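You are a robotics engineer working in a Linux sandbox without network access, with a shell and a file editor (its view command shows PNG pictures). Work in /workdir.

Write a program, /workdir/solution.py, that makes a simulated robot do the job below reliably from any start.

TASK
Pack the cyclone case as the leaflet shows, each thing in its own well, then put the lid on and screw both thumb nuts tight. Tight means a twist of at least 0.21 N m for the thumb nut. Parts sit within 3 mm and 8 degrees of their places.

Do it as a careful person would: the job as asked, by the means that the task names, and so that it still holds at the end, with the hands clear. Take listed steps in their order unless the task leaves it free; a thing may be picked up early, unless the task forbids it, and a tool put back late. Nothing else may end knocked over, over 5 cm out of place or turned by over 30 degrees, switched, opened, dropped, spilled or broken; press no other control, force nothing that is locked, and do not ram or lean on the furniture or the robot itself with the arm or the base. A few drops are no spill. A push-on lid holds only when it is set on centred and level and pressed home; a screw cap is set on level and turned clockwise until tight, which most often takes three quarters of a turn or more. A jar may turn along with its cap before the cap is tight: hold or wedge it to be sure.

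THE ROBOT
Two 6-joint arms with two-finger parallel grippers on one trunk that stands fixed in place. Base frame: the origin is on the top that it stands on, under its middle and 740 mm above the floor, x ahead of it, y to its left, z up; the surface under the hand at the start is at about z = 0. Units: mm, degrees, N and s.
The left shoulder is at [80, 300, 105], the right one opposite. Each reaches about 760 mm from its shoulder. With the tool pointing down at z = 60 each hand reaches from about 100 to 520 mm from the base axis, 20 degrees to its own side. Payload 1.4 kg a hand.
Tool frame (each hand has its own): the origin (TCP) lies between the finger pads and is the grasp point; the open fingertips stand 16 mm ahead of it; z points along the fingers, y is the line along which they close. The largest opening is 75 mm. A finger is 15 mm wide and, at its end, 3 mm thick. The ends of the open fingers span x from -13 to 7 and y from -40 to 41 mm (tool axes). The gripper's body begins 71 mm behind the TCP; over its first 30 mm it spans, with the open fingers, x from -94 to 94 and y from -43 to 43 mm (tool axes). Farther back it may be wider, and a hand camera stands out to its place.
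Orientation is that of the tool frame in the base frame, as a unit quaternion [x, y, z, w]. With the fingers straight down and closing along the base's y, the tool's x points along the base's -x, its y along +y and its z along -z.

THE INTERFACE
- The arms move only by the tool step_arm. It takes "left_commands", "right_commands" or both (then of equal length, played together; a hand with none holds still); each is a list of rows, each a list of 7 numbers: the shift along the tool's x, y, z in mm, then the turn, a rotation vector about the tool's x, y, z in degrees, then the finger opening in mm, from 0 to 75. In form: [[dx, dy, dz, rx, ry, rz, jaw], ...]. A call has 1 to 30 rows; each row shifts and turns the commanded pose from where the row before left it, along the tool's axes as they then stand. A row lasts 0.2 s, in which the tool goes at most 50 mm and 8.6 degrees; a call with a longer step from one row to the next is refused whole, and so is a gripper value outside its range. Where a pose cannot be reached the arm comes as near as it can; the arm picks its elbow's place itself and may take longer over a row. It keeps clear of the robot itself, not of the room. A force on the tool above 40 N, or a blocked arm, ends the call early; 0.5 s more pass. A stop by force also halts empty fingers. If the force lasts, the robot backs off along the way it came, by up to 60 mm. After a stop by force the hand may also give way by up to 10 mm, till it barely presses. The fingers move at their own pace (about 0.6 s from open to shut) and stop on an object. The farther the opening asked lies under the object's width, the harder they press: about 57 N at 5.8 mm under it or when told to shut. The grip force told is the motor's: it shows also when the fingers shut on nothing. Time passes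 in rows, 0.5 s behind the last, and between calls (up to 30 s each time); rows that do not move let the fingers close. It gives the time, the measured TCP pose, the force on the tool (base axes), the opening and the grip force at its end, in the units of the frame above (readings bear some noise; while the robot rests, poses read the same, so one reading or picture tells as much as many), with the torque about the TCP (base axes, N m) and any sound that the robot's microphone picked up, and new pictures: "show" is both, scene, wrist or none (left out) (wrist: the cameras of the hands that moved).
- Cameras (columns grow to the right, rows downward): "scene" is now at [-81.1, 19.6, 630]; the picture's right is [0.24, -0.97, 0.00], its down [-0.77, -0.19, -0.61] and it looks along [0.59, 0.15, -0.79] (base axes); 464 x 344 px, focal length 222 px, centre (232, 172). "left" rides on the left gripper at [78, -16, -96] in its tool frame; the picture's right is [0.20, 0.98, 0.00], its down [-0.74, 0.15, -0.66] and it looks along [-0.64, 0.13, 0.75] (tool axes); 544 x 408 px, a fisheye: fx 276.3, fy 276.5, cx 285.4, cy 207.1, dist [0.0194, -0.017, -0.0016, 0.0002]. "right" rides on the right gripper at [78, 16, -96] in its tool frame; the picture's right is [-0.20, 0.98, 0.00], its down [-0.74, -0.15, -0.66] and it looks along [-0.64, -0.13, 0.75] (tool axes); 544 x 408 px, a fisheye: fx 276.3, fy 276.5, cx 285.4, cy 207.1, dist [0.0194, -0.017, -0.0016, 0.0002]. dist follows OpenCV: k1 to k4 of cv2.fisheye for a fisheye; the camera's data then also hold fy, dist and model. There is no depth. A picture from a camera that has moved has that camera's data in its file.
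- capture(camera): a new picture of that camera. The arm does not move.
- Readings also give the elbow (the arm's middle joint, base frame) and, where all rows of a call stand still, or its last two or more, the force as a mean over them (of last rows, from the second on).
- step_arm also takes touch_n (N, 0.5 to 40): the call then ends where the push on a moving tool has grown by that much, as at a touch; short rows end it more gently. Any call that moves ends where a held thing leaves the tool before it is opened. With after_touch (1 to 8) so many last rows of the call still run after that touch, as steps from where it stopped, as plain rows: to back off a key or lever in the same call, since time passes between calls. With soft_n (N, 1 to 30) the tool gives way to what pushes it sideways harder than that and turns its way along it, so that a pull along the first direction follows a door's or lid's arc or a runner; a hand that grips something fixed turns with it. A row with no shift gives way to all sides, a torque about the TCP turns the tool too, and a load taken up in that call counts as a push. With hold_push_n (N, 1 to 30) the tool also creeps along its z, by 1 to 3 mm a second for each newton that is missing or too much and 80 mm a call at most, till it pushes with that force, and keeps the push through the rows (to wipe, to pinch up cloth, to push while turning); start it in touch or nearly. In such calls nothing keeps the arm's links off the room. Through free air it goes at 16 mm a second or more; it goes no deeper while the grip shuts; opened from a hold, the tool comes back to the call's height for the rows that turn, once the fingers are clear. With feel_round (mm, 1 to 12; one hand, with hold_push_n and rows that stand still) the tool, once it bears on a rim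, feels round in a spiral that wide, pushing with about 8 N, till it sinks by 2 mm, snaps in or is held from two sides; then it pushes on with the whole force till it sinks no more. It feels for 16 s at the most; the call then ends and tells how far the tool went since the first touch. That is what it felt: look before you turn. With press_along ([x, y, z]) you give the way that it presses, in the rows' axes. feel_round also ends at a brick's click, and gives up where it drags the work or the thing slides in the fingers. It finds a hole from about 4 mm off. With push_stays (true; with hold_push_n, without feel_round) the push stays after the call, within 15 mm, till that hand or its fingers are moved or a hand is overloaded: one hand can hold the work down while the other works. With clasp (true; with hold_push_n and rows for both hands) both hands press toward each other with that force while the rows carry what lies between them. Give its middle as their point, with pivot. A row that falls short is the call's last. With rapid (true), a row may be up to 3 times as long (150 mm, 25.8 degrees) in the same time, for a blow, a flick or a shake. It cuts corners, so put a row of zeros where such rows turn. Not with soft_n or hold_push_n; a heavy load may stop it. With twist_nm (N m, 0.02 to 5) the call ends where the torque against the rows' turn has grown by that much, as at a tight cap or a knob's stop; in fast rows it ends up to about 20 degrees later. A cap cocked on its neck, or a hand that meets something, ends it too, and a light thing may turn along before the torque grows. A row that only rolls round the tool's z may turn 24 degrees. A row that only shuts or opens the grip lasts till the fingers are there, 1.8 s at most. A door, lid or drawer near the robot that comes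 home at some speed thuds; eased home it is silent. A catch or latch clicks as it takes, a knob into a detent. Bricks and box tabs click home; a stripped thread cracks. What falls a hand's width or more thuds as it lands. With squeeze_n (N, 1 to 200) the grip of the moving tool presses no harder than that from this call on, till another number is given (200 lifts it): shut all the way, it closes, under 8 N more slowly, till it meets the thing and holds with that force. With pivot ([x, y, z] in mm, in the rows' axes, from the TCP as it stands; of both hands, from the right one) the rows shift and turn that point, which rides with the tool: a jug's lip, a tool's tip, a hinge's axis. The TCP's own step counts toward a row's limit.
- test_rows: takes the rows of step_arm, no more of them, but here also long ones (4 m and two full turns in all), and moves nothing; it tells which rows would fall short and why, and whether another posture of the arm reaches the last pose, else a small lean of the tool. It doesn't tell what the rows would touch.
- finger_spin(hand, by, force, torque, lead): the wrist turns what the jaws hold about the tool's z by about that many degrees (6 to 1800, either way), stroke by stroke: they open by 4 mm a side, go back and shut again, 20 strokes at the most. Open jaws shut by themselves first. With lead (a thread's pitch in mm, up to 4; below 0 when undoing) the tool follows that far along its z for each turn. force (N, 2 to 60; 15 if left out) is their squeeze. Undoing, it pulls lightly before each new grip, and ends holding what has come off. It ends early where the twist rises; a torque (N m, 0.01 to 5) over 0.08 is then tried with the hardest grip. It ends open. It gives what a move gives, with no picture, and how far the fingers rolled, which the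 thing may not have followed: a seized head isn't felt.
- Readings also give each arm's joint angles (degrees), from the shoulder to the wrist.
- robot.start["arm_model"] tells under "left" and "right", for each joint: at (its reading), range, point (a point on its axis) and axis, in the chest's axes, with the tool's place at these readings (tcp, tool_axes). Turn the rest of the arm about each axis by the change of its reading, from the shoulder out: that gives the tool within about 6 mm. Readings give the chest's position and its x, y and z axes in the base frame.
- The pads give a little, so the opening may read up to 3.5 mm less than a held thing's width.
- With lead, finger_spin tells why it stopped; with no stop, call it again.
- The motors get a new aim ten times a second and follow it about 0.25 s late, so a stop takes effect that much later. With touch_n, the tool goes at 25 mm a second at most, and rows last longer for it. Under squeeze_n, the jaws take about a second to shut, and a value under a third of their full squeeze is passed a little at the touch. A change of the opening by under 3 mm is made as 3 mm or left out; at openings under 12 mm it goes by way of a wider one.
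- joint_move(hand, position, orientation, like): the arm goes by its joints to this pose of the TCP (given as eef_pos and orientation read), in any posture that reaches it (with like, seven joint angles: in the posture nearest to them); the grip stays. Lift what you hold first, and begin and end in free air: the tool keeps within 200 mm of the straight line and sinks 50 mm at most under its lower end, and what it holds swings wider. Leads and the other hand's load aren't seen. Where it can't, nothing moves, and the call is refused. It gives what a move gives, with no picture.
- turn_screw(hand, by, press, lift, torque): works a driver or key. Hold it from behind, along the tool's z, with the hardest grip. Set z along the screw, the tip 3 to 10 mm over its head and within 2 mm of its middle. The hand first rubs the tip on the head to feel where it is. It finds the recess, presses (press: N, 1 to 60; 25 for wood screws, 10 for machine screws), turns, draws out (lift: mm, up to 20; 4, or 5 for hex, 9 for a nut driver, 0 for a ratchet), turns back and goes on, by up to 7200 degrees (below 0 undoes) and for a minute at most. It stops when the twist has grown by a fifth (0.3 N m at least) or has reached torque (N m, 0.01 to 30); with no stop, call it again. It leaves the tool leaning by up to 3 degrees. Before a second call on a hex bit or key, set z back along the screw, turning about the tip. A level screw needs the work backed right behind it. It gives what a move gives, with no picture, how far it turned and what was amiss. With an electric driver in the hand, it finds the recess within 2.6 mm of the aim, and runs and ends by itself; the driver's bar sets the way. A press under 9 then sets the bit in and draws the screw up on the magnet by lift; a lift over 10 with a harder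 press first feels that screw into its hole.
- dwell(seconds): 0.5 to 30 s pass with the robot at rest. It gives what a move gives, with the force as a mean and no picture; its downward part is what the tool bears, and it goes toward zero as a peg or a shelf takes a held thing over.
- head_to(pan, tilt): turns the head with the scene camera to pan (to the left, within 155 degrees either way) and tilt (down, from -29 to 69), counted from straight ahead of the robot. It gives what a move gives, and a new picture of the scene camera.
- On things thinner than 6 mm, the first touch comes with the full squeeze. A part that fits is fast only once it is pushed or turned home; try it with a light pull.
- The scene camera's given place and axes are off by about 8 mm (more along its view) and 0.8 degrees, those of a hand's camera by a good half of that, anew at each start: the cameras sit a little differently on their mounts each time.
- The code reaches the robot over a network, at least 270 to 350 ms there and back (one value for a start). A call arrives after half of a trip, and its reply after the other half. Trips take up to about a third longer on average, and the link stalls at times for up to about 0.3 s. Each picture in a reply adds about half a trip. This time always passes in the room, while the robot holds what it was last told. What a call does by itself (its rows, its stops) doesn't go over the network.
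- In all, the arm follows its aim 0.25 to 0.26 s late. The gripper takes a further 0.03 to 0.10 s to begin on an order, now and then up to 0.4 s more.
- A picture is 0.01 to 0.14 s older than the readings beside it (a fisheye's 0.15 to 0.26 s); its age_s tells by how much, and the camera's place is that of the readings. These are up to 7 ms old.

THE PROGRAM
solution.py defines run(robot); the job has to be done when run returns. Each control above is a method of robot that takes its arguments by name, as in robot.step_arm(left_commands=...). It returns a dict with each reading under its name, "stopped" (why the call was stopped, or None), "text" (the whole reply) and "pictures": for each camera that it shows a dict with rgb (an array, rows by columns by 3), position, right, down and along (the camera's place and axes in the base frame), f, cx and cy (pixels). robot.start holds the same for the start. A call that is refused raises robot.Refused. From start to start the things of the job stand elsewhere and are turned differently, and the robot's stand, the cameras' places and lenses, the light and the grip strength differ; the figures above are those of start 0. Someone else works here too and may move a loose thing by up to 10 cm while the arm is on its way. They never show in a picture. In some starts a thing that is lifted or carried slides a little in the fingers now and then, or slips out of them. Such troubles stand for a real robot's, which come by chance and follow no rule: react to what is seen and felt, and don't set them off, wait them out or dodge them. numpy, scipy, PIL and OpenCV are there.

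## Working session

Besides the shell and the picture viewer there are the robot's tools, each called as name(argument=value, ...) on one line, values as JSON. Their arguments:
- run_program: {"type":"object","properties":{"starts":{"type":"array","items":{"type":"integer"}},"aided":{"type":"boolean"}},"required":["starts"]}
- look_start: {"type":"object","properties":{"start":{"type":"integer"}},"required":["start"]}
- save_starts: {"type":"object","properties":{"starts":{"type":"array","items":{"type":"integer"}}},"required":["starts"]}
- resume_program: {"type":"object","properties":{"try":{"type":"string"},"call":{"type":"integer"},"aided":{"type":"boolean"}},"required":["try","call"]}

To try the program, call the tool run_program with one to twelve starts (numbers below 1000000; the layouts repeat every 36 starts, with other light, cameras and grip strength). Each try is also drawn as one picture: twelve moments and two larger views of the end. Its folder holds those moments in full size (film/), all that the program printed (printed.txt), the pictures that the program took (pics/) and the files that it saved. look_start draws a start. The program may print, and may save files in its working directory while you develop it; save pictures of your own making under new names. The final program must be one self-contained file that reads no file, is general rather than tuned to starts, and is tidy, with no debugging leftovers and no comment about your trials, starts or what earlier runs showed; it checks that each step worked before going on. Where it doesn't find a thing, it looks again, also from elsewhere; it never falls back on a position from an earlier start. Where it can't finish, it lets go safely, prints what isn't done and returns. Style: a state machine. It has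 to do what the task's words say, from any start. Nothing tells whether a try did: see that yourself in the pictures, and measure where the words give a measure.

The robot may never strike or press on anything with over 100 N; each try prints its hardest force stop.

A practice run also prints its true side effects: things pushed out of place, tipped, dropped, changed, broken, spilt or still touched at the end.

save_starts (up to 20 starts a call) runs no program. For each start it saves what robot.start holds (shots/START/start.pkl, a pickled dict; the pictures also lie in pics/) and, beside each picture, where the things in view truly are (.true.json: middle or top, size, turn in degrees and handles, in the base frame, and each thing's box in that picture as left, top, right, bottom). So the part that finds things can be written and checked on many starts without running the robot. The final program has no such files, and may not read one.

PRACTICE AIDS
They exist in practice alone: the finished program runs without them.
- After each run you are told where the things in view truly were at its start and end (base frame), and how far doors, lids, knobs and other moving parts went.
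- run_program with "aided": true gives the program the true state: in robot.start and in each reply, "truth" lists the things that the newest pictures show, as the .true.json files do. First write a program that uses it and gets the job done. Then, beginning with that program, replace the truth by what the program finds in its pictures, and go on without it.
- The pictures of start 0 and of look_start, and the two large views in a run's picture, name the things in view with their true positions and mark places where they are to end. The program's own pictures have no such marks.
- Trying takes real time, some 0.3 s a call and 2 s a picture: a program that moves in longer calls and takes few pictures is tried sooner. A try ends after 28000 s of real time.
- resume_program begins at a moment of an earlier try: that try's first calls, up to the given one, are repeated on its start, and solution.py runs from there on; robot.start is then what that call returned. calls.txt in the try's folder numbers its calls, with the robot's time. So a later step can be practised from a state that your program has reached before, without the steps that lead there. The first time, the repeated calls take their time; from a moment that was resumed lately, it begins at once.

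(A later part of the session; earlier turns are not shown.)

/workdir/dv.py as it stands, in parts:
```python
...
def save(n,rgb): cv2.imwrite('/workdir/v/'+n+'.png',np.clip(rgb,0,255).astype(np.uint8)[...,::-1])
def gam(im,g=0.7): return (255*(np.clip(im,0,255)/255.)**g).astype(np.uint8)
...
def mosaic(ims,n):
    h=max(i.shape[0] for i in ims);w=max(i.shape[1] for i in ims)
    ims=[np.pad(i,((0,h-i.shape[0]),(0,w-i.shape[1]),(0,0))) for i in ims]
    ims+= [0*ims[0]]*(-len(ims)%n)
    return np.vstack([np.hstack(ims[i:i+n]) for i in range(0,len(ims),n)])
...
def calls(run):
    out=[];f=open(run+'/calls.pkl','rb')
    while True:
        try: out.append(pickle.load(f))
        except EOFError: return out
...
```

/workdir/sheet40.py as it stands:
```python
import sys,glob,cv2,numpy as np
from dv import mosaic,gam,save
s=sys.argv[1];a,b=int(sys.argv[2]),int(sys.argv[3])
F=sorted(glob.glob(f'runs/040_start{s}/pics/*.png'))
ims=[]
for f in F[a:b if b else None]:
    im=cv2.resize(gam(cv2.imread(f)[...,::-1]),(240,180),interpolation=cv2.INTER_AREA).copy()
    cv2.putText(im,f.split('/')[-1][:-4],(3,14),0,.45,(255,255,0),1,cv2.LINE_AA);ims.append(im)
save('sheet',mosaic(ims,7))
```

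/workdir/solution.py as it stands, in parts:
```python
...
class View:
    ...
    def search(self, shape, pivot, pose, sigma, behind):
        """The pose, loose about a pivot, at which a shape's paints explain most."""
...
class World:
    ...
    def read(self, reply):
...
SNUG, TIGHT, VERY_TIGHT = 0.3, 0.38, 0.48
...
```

View /workdir/v/sheet.png

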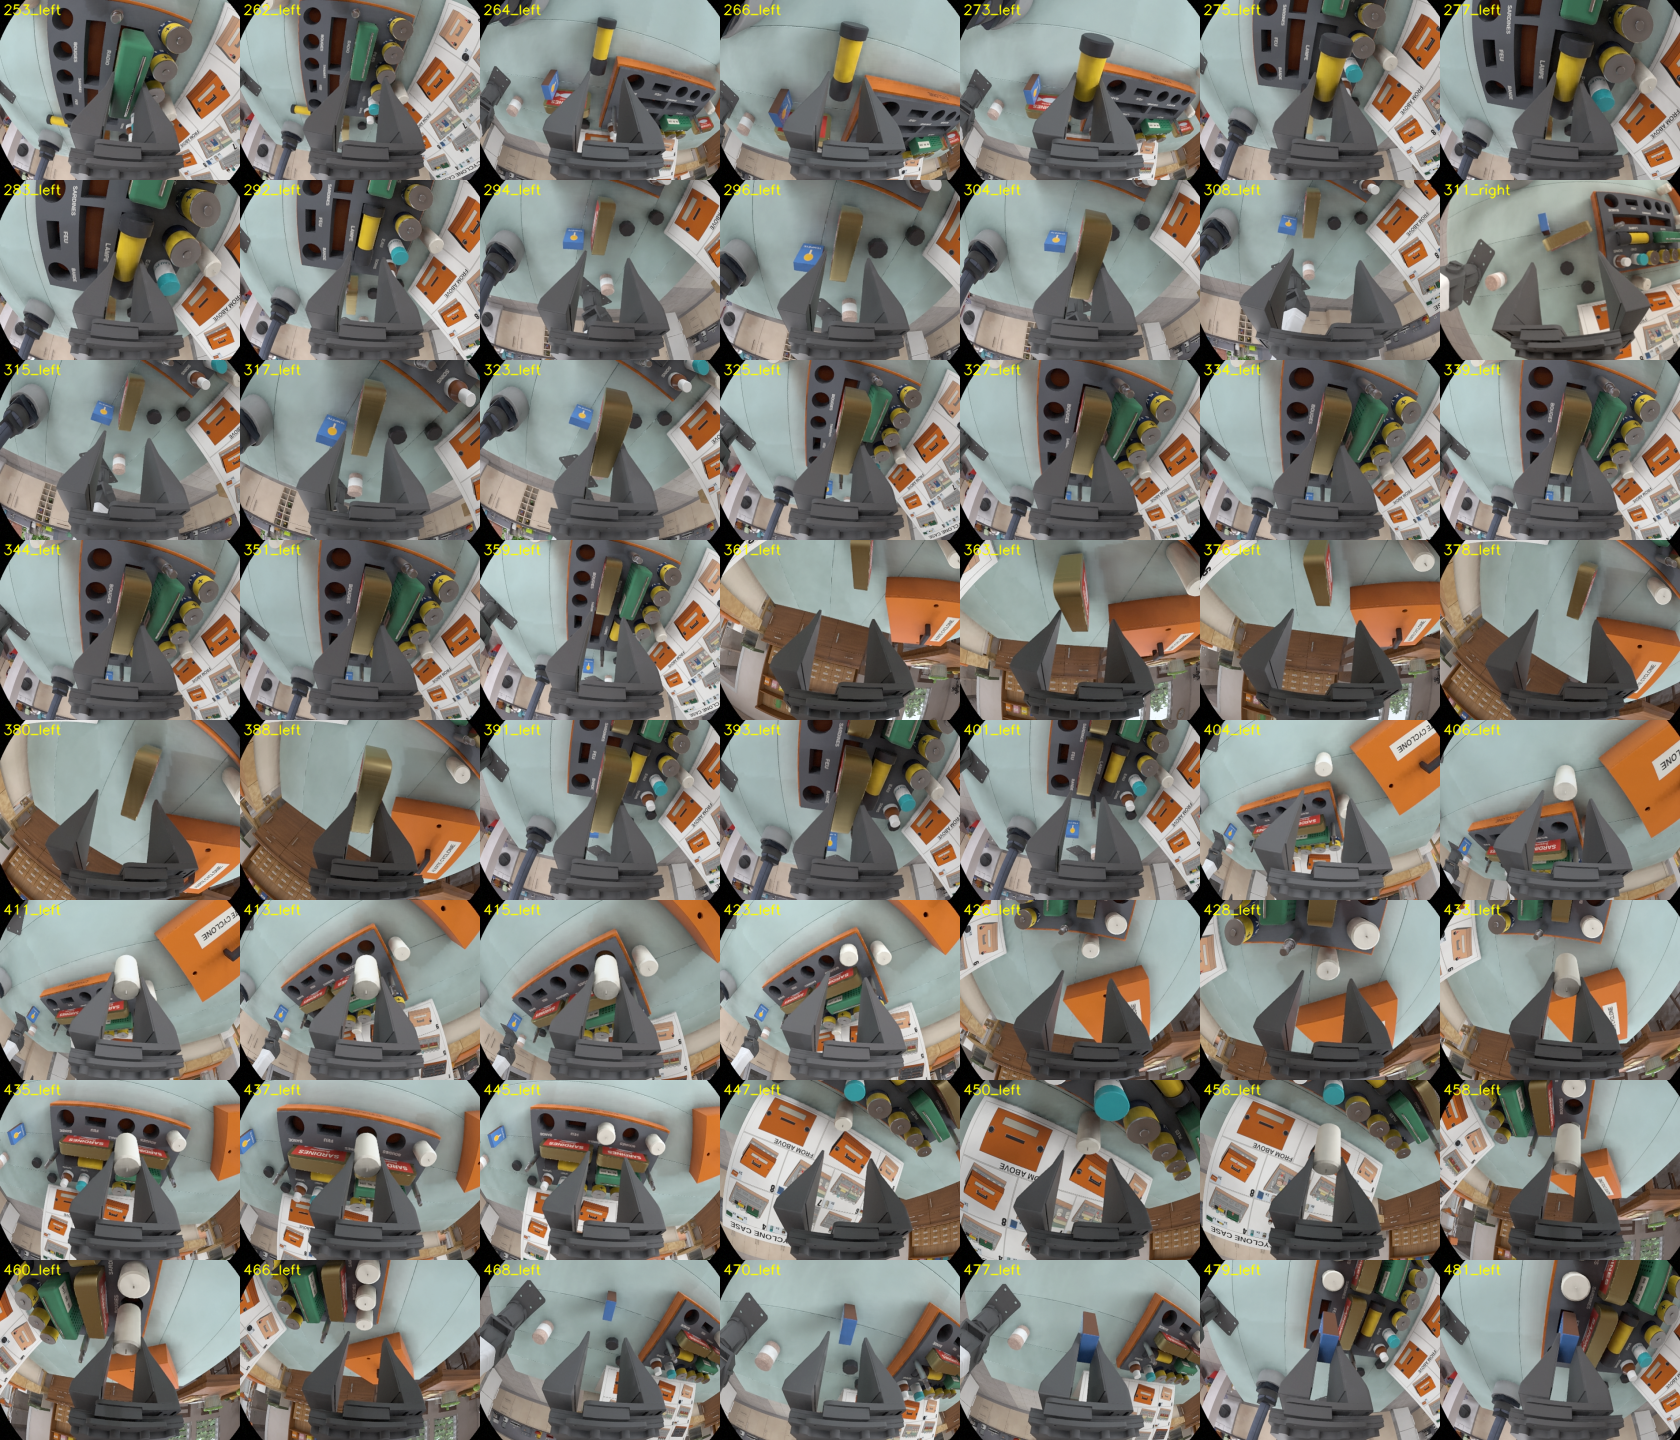

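```bash
cd /workdir; python3 - <<'E'
import cv2
from dv import *
ims=[cv2.resize(gam(cv2.imread(f'runs/040_start895/pics/{k}_left.png')[:260,80:500,::-1]),None,fx=2,fy=2,interpolation=cv2.INTER_CUBIC) for k in (437,445)]
save('t895',mosaic(ims,2))
E
python3 sheet40.py 6903 8 78; grep -n "def tighten" -B2 -A42 solution.py | cut -c1-170; grep -n "TIGHT" solution.py | cut -c1-170
```

```text
2245-        return self.tighten if stopped or torque > 0.8 * SNUG else self.screw
2246-
2247:    def tighten(self):
2248-        """Turns on in small steps with the hardest grip, till the resting hand reads more than the twist asked."""
2249-        arm, body, seat, world = self.arm, self.plan.body, self.plan.seat, self.world
2250-        self.move(*self.arc(self.plan.stroke[0]))
2251-        self.shut(200)
2252-        torques = []
2253-        while len(torques) < 15 and min(torques[-2:], default=0) < VERY_TIGHT:
2254-            stud = inv(arm.pose()) @ seat_pose(world, seat)
2255-            arm.rows(np.vstack([untwist(stud @ turn(2, -1.5) @ inv(stud)), STILL, STILL]))
2256-            torques.append(arm.reading("moment")[2])
2257-        arm.set_jaw(self.station.opening)
2258-        if np.mean(torques[-3:]) < TIGHT:
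2259-            return self.screw
2260-        self.move(*self.arc(0))
2261-        home = shift(seat.x, seat.y, TRAY + LID)
2262-        body.put(world.case, world.case.pose() @ home, world.case.pose() @ home, SEATED)
2263-        self.withdraw()
2264-        self.look()
2265-        if not self.seated(body, seat._replace(z=TRAY + LID - 1)):
2266-            raise Setback("the nut isn't down on the lid")
2267-        world.pack(body, home)
2268-        self.packed[seat] = body
2269-        return self.choose
2270-
2271-    # ---- states: troubles and the end
2272-
2273-    def recover(self):
2274-        """After a setback: lifts the hand, and puts down what it holds or looks for what it has lost."""
2275-        arm, body = self.arm, self.held()
2276-        if sum(self.setbacks.values()) > 5 * MAX_SETBACKS or body and self.setbacks[body] > MAX_SETBACKS + 2:
2277-            return self.finish
2278-        if self.station:
2279-            self.world.failures[self.station.hand].append(inverse(self.station.hand, self.station.pose @ self.station.hold))
2280-        arm.rows(STILL)
2281-        if body and arm.reading("width") < self.gripped - 5:
2282-            body.lay(body.pose())
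2283-            body.status, body = "lost", None
2284-            arm.weigh(0)
2285-        low = body.shape.lowest(body.pose()) if body else place(arm.pose())[2] - 25
2286-        if low < 85:
2287-            arm.straight(shift(z=95 - low) @ arm.pose())
2288-        if not body:
2289-            arm.set_jaw(75)
1778:SNUG, TIGHT, VERY_TIGHT = 0.3, 0.38, 0.48
2253:        while len(torques) < 15 and min(torques[-2:], default=0) < VERY_TIGHT:
2258:        if np.mean(torques[-3:]) < TIGHT:
```

View /workdir/v/t895.png

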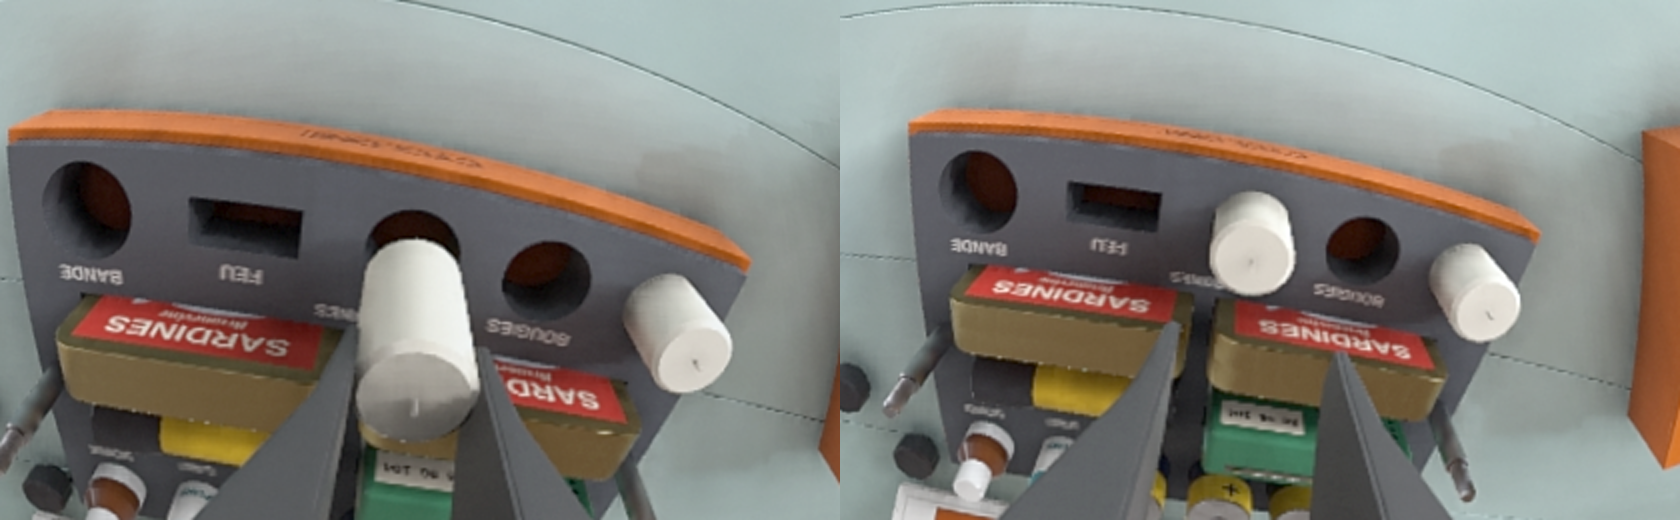

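View /workdir/v/sheet.png

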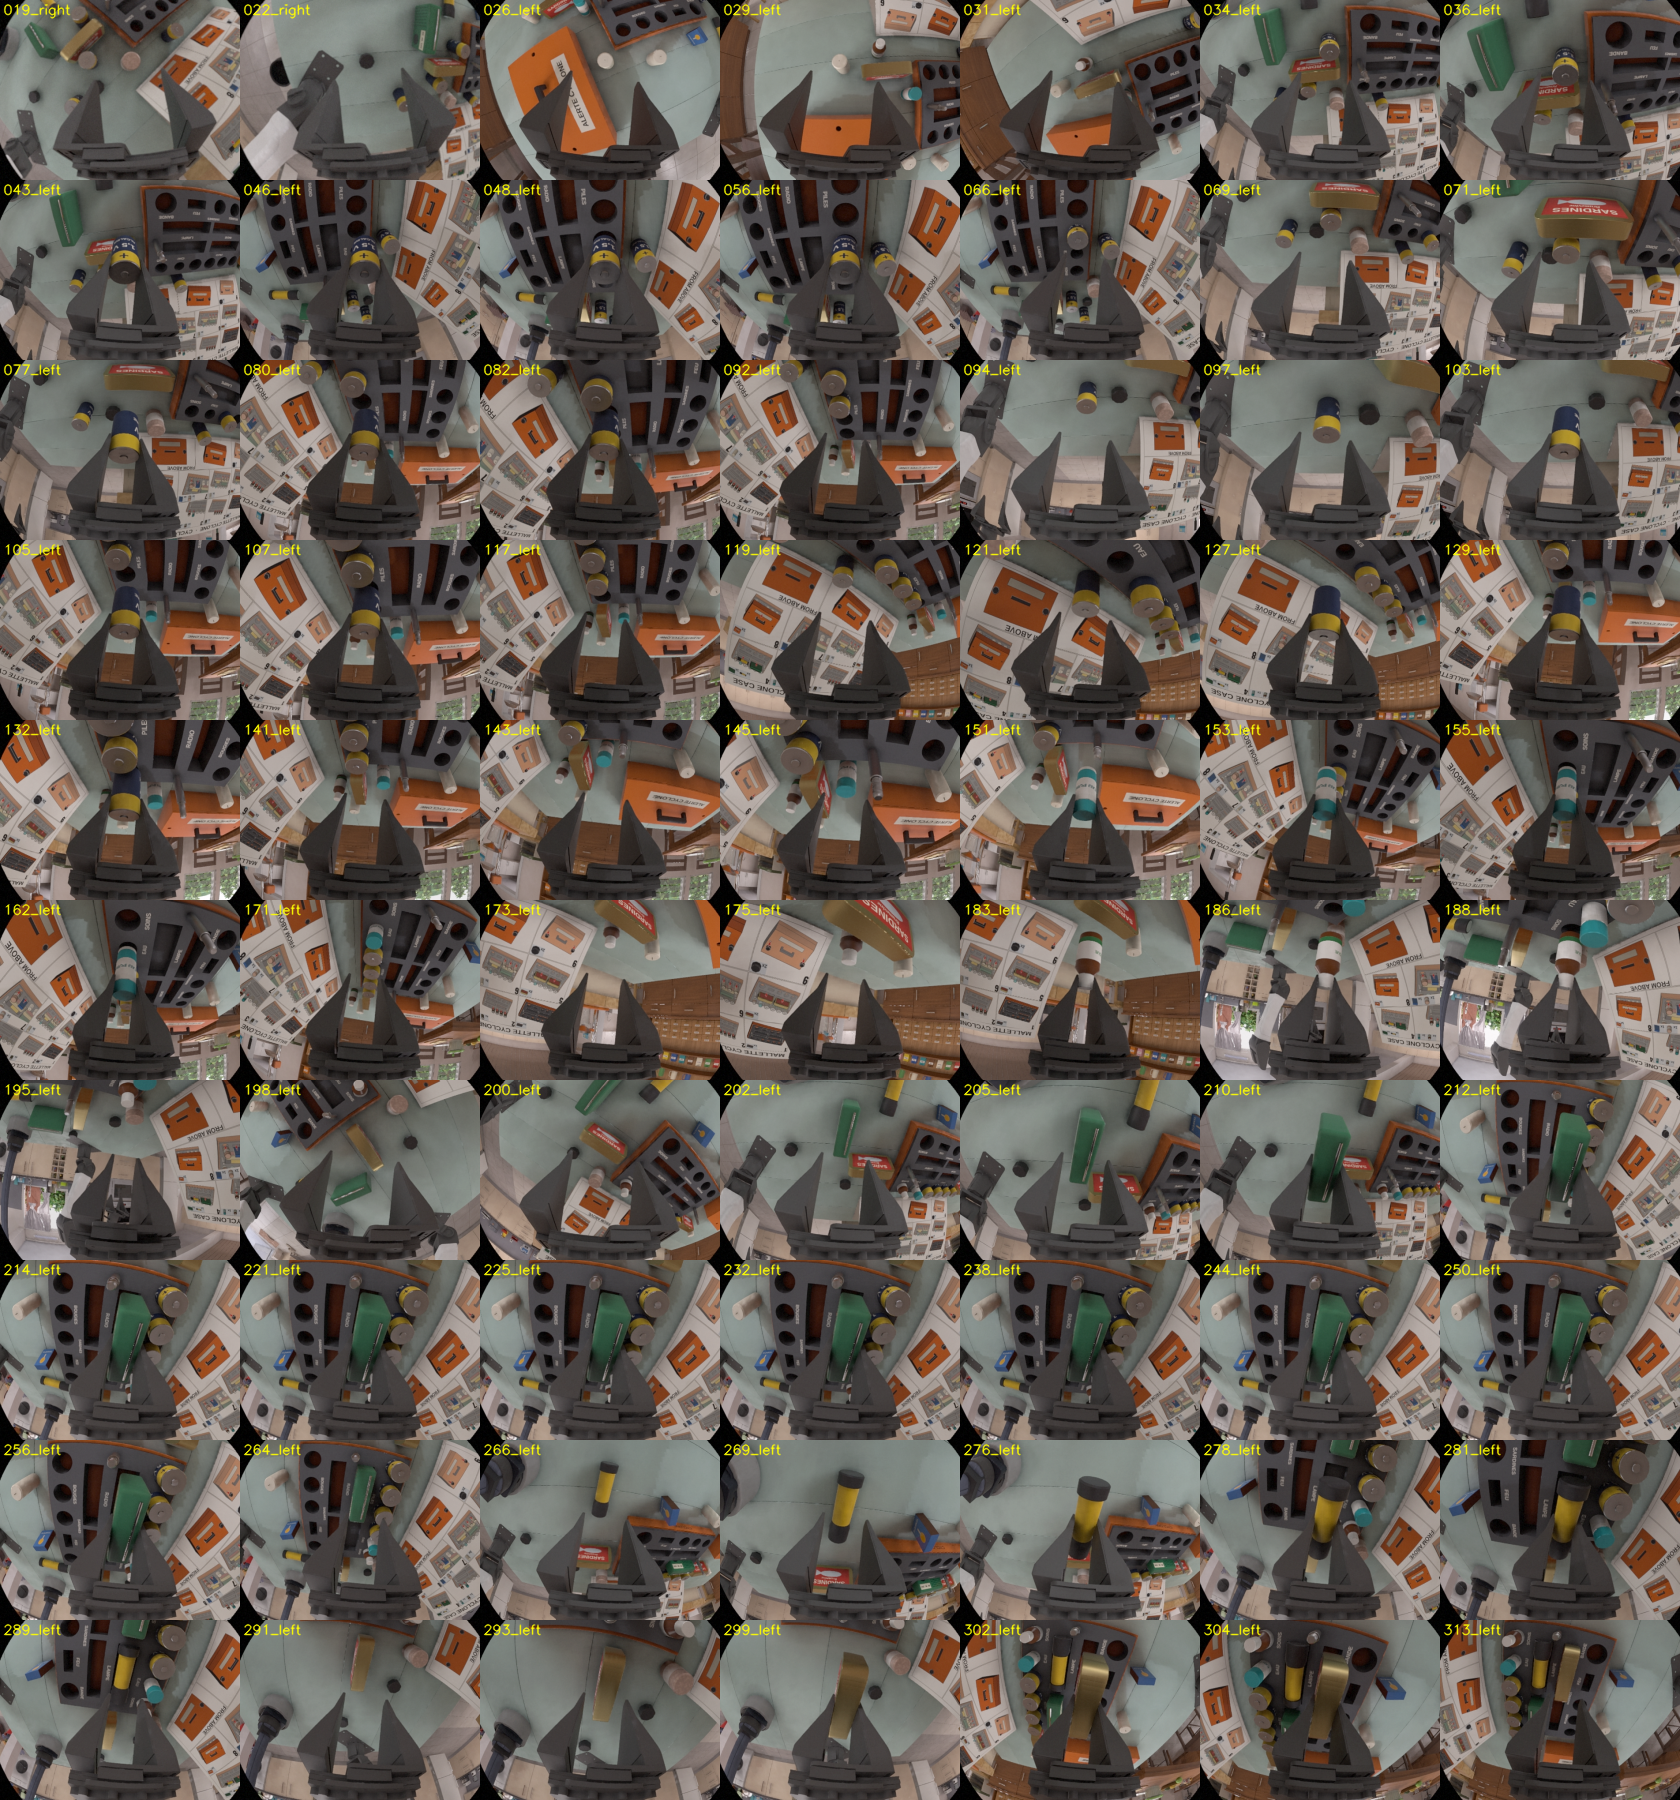

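```bash
cd /workdir; python3 - <<'E'
import glob,cv2,numpy as np
from dv import mosaic,gam,save
F=sorted(glob.glob('runs/040_start6903/pics/*.png'))
ims=[]
for f in F[84:103]+F[-21:]:
    im=cv2.resize(gam(cv2.imread(f)[...,::-1]),(240,180),interpolation=cv2.INTER_AREA).copy()
    cv2.putText(im,f.split('/')[-1][:-4],(3,14),0,.45,(255,255,0),1,cv2.LINE_AA);ims.append(im)
save('sheet',mosaic(ims,7))
E
ls runs/037_start*/ | head -12; grep -n -i "tight\|torque" runs/037_start76/log.txt | cut -c1-200 | tail -12
```

```text
runs/037_start147/:
calls.pkl
calls.txt
ck_0000_calibrate.pkl
ck_0000_find_case.pkl
ck_0021_approach.pkl
ck_0021_choose.pkl
ck_0031_carry.pkl
ck_0033_fit.pkl
ck_0040_release.pkl
ck_0043_approach.pkl
ck_0043_choose.pkl
478:[635 1419] screw > tighten [-220 -30] ([-0.08, 0.12, -0.06], [3.5, 1.1, 2.1], True) None cpu 0
480:[651 1450]    torques [0.14, 0.3, 0.36, 0.43, 0.4, 0.51, 0.39, 0.57, 0.58] None
481:[651 1450] tighten > choose  cpu 0
522:[740 1728] screw > tighten [-180 10] ([-0.27, 0.02, -0.14], [4.0, -1.4, 1.6], True) None cpu 0
523:[758 1756]    torques [0.08, 0.25, 0.25, 0.22, 0.33, 0.29, 0.35, 0.42, 0.45, 0.39, 0.29, 0.32, 0.31, 0.3, 0.45] None
524:[758 1756] tighten > screw  cpu 0
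525:[762 1763] screw > tighten [-180 10] ([0.05, -0.2, -0.11], [3.3, -1.5, 2.8], True) None cpu 0
527:[773 1783]    torques [0.17, 0.31, 0.45, 0.5, 0.58] None
528:[773 1783] tighten > choose  cpu 0
```

View /workdir/v/sheet.png

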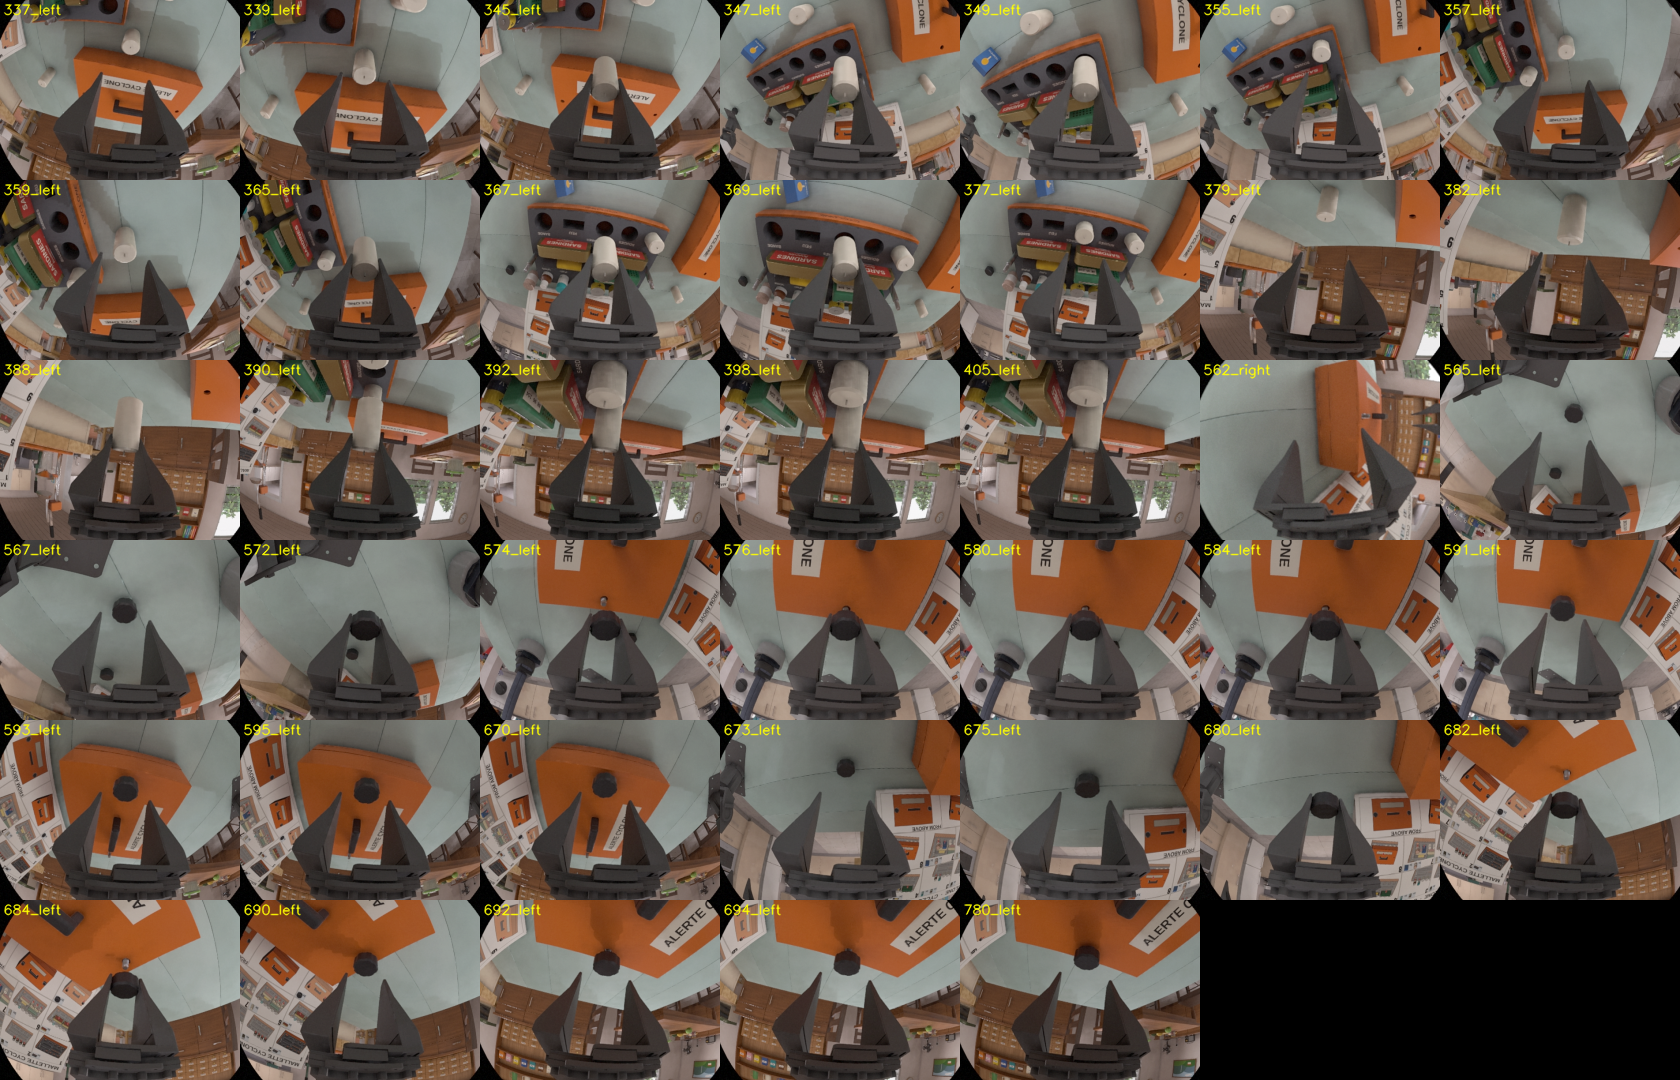

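```bash
cd /workdir; python3 - <<'E'
import glob,re,numpy as np
last=[];first=[]
for f in glob.glob('runs/03[5-7]_start*/log.txt'):
    L=open(f).read().splitlines()
    for i,l in enumerate(L):
        m=re.search(r'torques (\[.*?\])',l)
        if m and 'choose' in L[i+1]:
            t=eval(m.group(1));last.append(max(np.mean(t[-3:]),min(t[-2:])));first.append(t[0])
print(len(last),'nuts; end reading min/median/max',np.round([min(last),np.median(last),max(last)],2),'first step median',np.median(first))
E
python3 -m py_compile solution.py && echo compiles; grep -n "^import\|^from" solution.py; grep -n -i "open(\|pickle\|truth\|imread\|imwrite\|np.load\|debug\|todo\|trial\|earlier run" solution.py | head; grep -n "print(" solution.py | cut -c1-150; for s in runs/040_start*; do cmp $s/solution.py solution.py || echo differs $s; done; sed -n 1,24p solution.py | cut -c1-160
```

```text
64 nuts; end reading min/median/max [0.31 0.5  0.58] first step median 0.12
compiles
9:from collections import Counter, namedtuple
10:from copy import copy
12:import cv2
13:import numpy as np
14:from scipy.optimize import lsq_linear
15:from scipy.spatial import ConvexHull
16:from scipy.spatial.transform import Rotation
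1808:            print(f"{self.state.__name__}: {setback}")
2308:            print(f"The {body.kind} can't be put down and stays in the hand.")
2322:                print(f"The {arm.hand} arm stays where it is: {setback}")
2324:        print("Not done: " + ", ".join(undone) if undone else "The case is packed and closed.")
"""Pack the cyclone case as its leaflet shows, put the lid on and tighten both thumb nuts.

Every thing is modelled by a few painted convex solids.  Each picture is compared with
these models, and one Kalman filter keeps the places of the things together with the
errors of the arms and cameras.  A state machine then picks, carries and fits one thing
after the other, and checks each step by sight and by feel.
Units: mm, degrees, N and s.
"""
from collections import Counter, namedtuple
from copy import copy

import cv2
import numpy as np
from scipy.optimize import lsq_linear
from scipy.spatial import ConvexHull
from scipy.spatial.transform import Rotation

# ---------------------------------------------------------------- frames

X, Y, Z = np.eye(3)
EYE = np.eye(4)
HANDS = ("left", "right")
```

```bash
cd /workdir; python3 - <<'E'
import glob,re,numpy as np
for f in sorted(glob.glob('runs/03[5-7]_start*/log.txt')):
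    L=open(f).read().splitlines()
    for i,l in enumerate(L):
        m=re.search(r'torques (\[.*?\])',l)
        if m and 'choose' in L[i+1]:
            t=eval(m.group(1));v=max(np.mean(t[-3:]),min(t[-2:]))
            if v<0.42:
                src=open(f.replace('log.txt','solution.py')).read()
                print(f,round(v,2),t,'|',L[i+1][:60],'|',re.findall(r'SNUG, TIGHT.*',src),re.findall(r'if .*< TIGHT.*',src))
E
sed -n 2218,2245p solution.py | cut -c1-170
```

```text
runs/035_start49/log.txt 0.41 [0.06, 0.24, 0.34, 0.45, 0.55, 0.4, 0.4, 0.38, 0.27, 0.26, 0.29, 0.31, 0.39, 0.34, 0.49] | [631 1427] tighten > choose  cpu 0 | ['SNUG, TIGHT, VERY_TIGHT = 0.3, 0.38, 0.48'] ['if np.mean(torques[-3:]) < TIGHT:']
runs/036_start66/log.txt 0.31 [0.05, 0.22, 0.35, 0.38, 0.42, 0.31, 0.45, 0.37, 0.4, 0.48, 0.53, -0.07] | [611 1348] tighten > choose  cpu 0 | ['SNUG, TIGHT, VERY_TIGHT = 0.3, 0.38, 0.48'] ['if np.mean(torques[-3:]) < TIGHT:']
runs/036_start68/log.txt 0.41 [0.17, 0.27, 0.36, 0.39, 0.42, 0.41, 0.45, 0.41, 0.43, 0.36, 0.41, 0.33, 0.39, 0.38, 0.46] | [599 1414] tighten > choose  cpu 0 | ['SNUG, TIGHT, VERY_TIGHT = 0.3, 0.38, 0.48'] ['if np.mean(torques[-3:]) < TIGHT:']
runs/037_start74/log.txt 0.33 [0.11, 0.3, 0.35, 0.43, 0.35, 0.37, 0.39, 0.48, 0.46, 0.54, 0.5, -0.05] | [599 1396] tighten > choose  cpu 0 | ['SNUG, TIGHT, VERY_TIGHT = 0.3, 0.38, 0.48'] ['if np.mean(torques[-3:]) < TIGHT:']
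runs/037_start74/log.txt 0.35 [0.18, 0.38, 0.44, 0.48, 0.52, 0.06] | [725 1741] tighten > choose  cpu 0 | ['SNUG, TIGHT, VERY_TIGHT = 0.3, 0.38, 0.48'] ['if np.mean(torques[-3:]) < TIGHT:']
runs/037_start77/log.txt 0.37 [0.27, 0.13, 0.4, 0.4, 0.44, 0.43, 0.48, 0.41, 0.43, 0.5, 0.57, 0.03] | [736 1734] tighten > choose  cpu 0 | ['SNUG, TIGHT, VERY_TIGHT = 0.3, 0.38, 0.48'] ['if np.mean(torques[-3:]) < TIGHT:']

    def wound(self):
        """The clockwise angle of the hand about the stud, from its station."""
        middle = np.mean(self.plan.stroke)
        pose = inv(self.station.pose) @ self.arm.pose() @ inv(self.station.hold)
        return middle + wrap(-heading(pose[:3, 0]) - middle)

    def arc(self, angle, depth=0.0):
        """Poses that turn the hand about the stud to an angle, some mm below its station."""
        start, station = self.wound(), self.station
        offset = (place(seat_pose(self.world, self.plan.seat)) - place(station.pose)) * (1, 1, 0) - depth * Z
        return shift(*offset) @ station.pose @ turn(2, -np.linspace(start, angle, 2 + int(abs(angle - start) / 12))[1:]) @ station.hold

    def screw(self):
        """Turns the nut on by one stroke, till it is snug."""
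        arm, body, (first, last) = self.arm, self.plan.body, self.plan.stroke
        self.turned[body] += last - first
        if self.turned[body] > MAX_TURN:
            self.turned[body] = MAX_TURN / 2
            raise Setback("the nut doesn't get tight")
        self.move(*self.arc(first))
        self.shut()
        arm.straight(*self.arc(last, 3), free=False, twist_nm=SNUG)
        stopped, torque = arm.reply["stopped"], arm.reading("moment")[2]
        arm.set_jaw(self.station.opening)
        if stopped and "torque grew" not in stopped:
            raise Setback(stopped)
        return self.tighten if stopped or torque > 0.8 * SNUG else self.screw
```

```bash
cd /workdir; grep -n "torques" -B8 -A4 runs/037_start74/solution.py | tail -22 | cut -c1-200; python3 - <<'E'
from dv import *
C=calls('runs/037_start74')
for i in list(range(590,601))+list(range(716,727)):
    n,k,r=C[i]
    h='left' if 'left_commands' in k else 'right'
    rows=k.get(h+'_commands')
    if rows is None: print(i,n);continue
    print(i,len(rows),'jaw',round(rows[-1][6],1),'width',r[h+'_width'],'Mz',r[h+'_moment'][2], r.get('sound'), r['stopped'])
E
```

```text
2281-            if 'twist_nm' in k: s.twisted = r[h + '_moment'], r[h + '_contact_force'], bool(r['stopped'])
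2282:            if len(k.get(h + '_commands', ())) == 3: s.torques.append(r[h + '_moment'][2])
2283-            if r.get('sound') or 'sound' in r['text']: log('      SOUND', r.get('sound'), [l for l in r['text'].split('\n') if 'sound' in l])
2284-            return r
2285-        return call
2286-LOG = None
--
2338-        arm = s.arm; drive = arm.drive; tip = k.get('tip', EYE); trace = []
2339-        def spy(aims, **o):
2340-            r = drive(aims, **o); trace.append(arm.miss(high, tip)); return r
2341-        arm.drive = spy
2342-        try: super().plunge(high, low, *a, **k)
2343-        finally: del arm.drive
2344-        s.say('   plunge', s.state.__name__, s.plan.body.kind, *[F(t[2:]) for t in trace[:-1]], '->', F(arm.miss(low, tip)[2:]), 'F', F(arm.reading('contact_force'), 0))
2345-    def shut(s, *a):
2346:        super().shut(*a); s.robot.torques = []
2347-    def tighten(s):
2348:        r = super().tighten(); t = s.true(s.plan.body); s.say('   torques', s.robot.torques, t and t['yaw']); return r
2349-    def grip(s):
2350-        s.say('   at', F(s.arm.miss(s.plan.body.pose() @ s.station.hold)[3:]) if not s.plan.body.round else '')
2351-        return super().grip()
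2352-    def lift(s):
590 3 jaw 0.0 width 30.3 Mz 0.37 None None
591 3 jaw 0.0 width 30.3 Mz 0.39 None None
592 3 jaw 0.0 width 30.3 Mz 0.48 None None
593 3 jaw 0.0 width 30.3 Mz 0.46 None None
594 3 jaw 0.0 width 30.3 Mz 0.54 None None
595 3 jaw 0.0 width 30.3 Mz 0.5 None None
596 1 jaw 54.0 width 54.4 Mz 0.07 None None
597 3 jaw 54.0 width 54.4 Mz -0.05 None None
598 2 jaw 54.0 width 54.4 Mz 0.0 None None
599 1 jaw 54.0 width 54.4 Mz 0.03 None None
600 18 jaw 54.0 width 54.4 Mz 0.05 None None
716 1 jaw 0.0 width 30.3 Mz -0.05 None None
717 3 jaw 0.0 width 30.3 Mz 0.18 None None
718 3 jaw 0.0 width 30.3 Mz 0.38 None None
719 3 jaw 0.0 width 30.3 Mz 0.44 None None
720 3 jaw 0.0 width 30.3 Mz 0.48 None None
721 3 jaw 0.0 width 30.3 Mz 0.52 None None
722 1 jaw 54.0 width 54.4 Mz 0.07 None None
723 3 jaw 54.0 width 54.4 Mz 0.06 None None
724 2 jaw 54.0 width 54.4 Mz 0.04 None None
725 1 jaw 54.0 width 54.4 Mz -0.03 None None
726 14 jaw 54.0 width 54.4 Mz 0.07 None None
```

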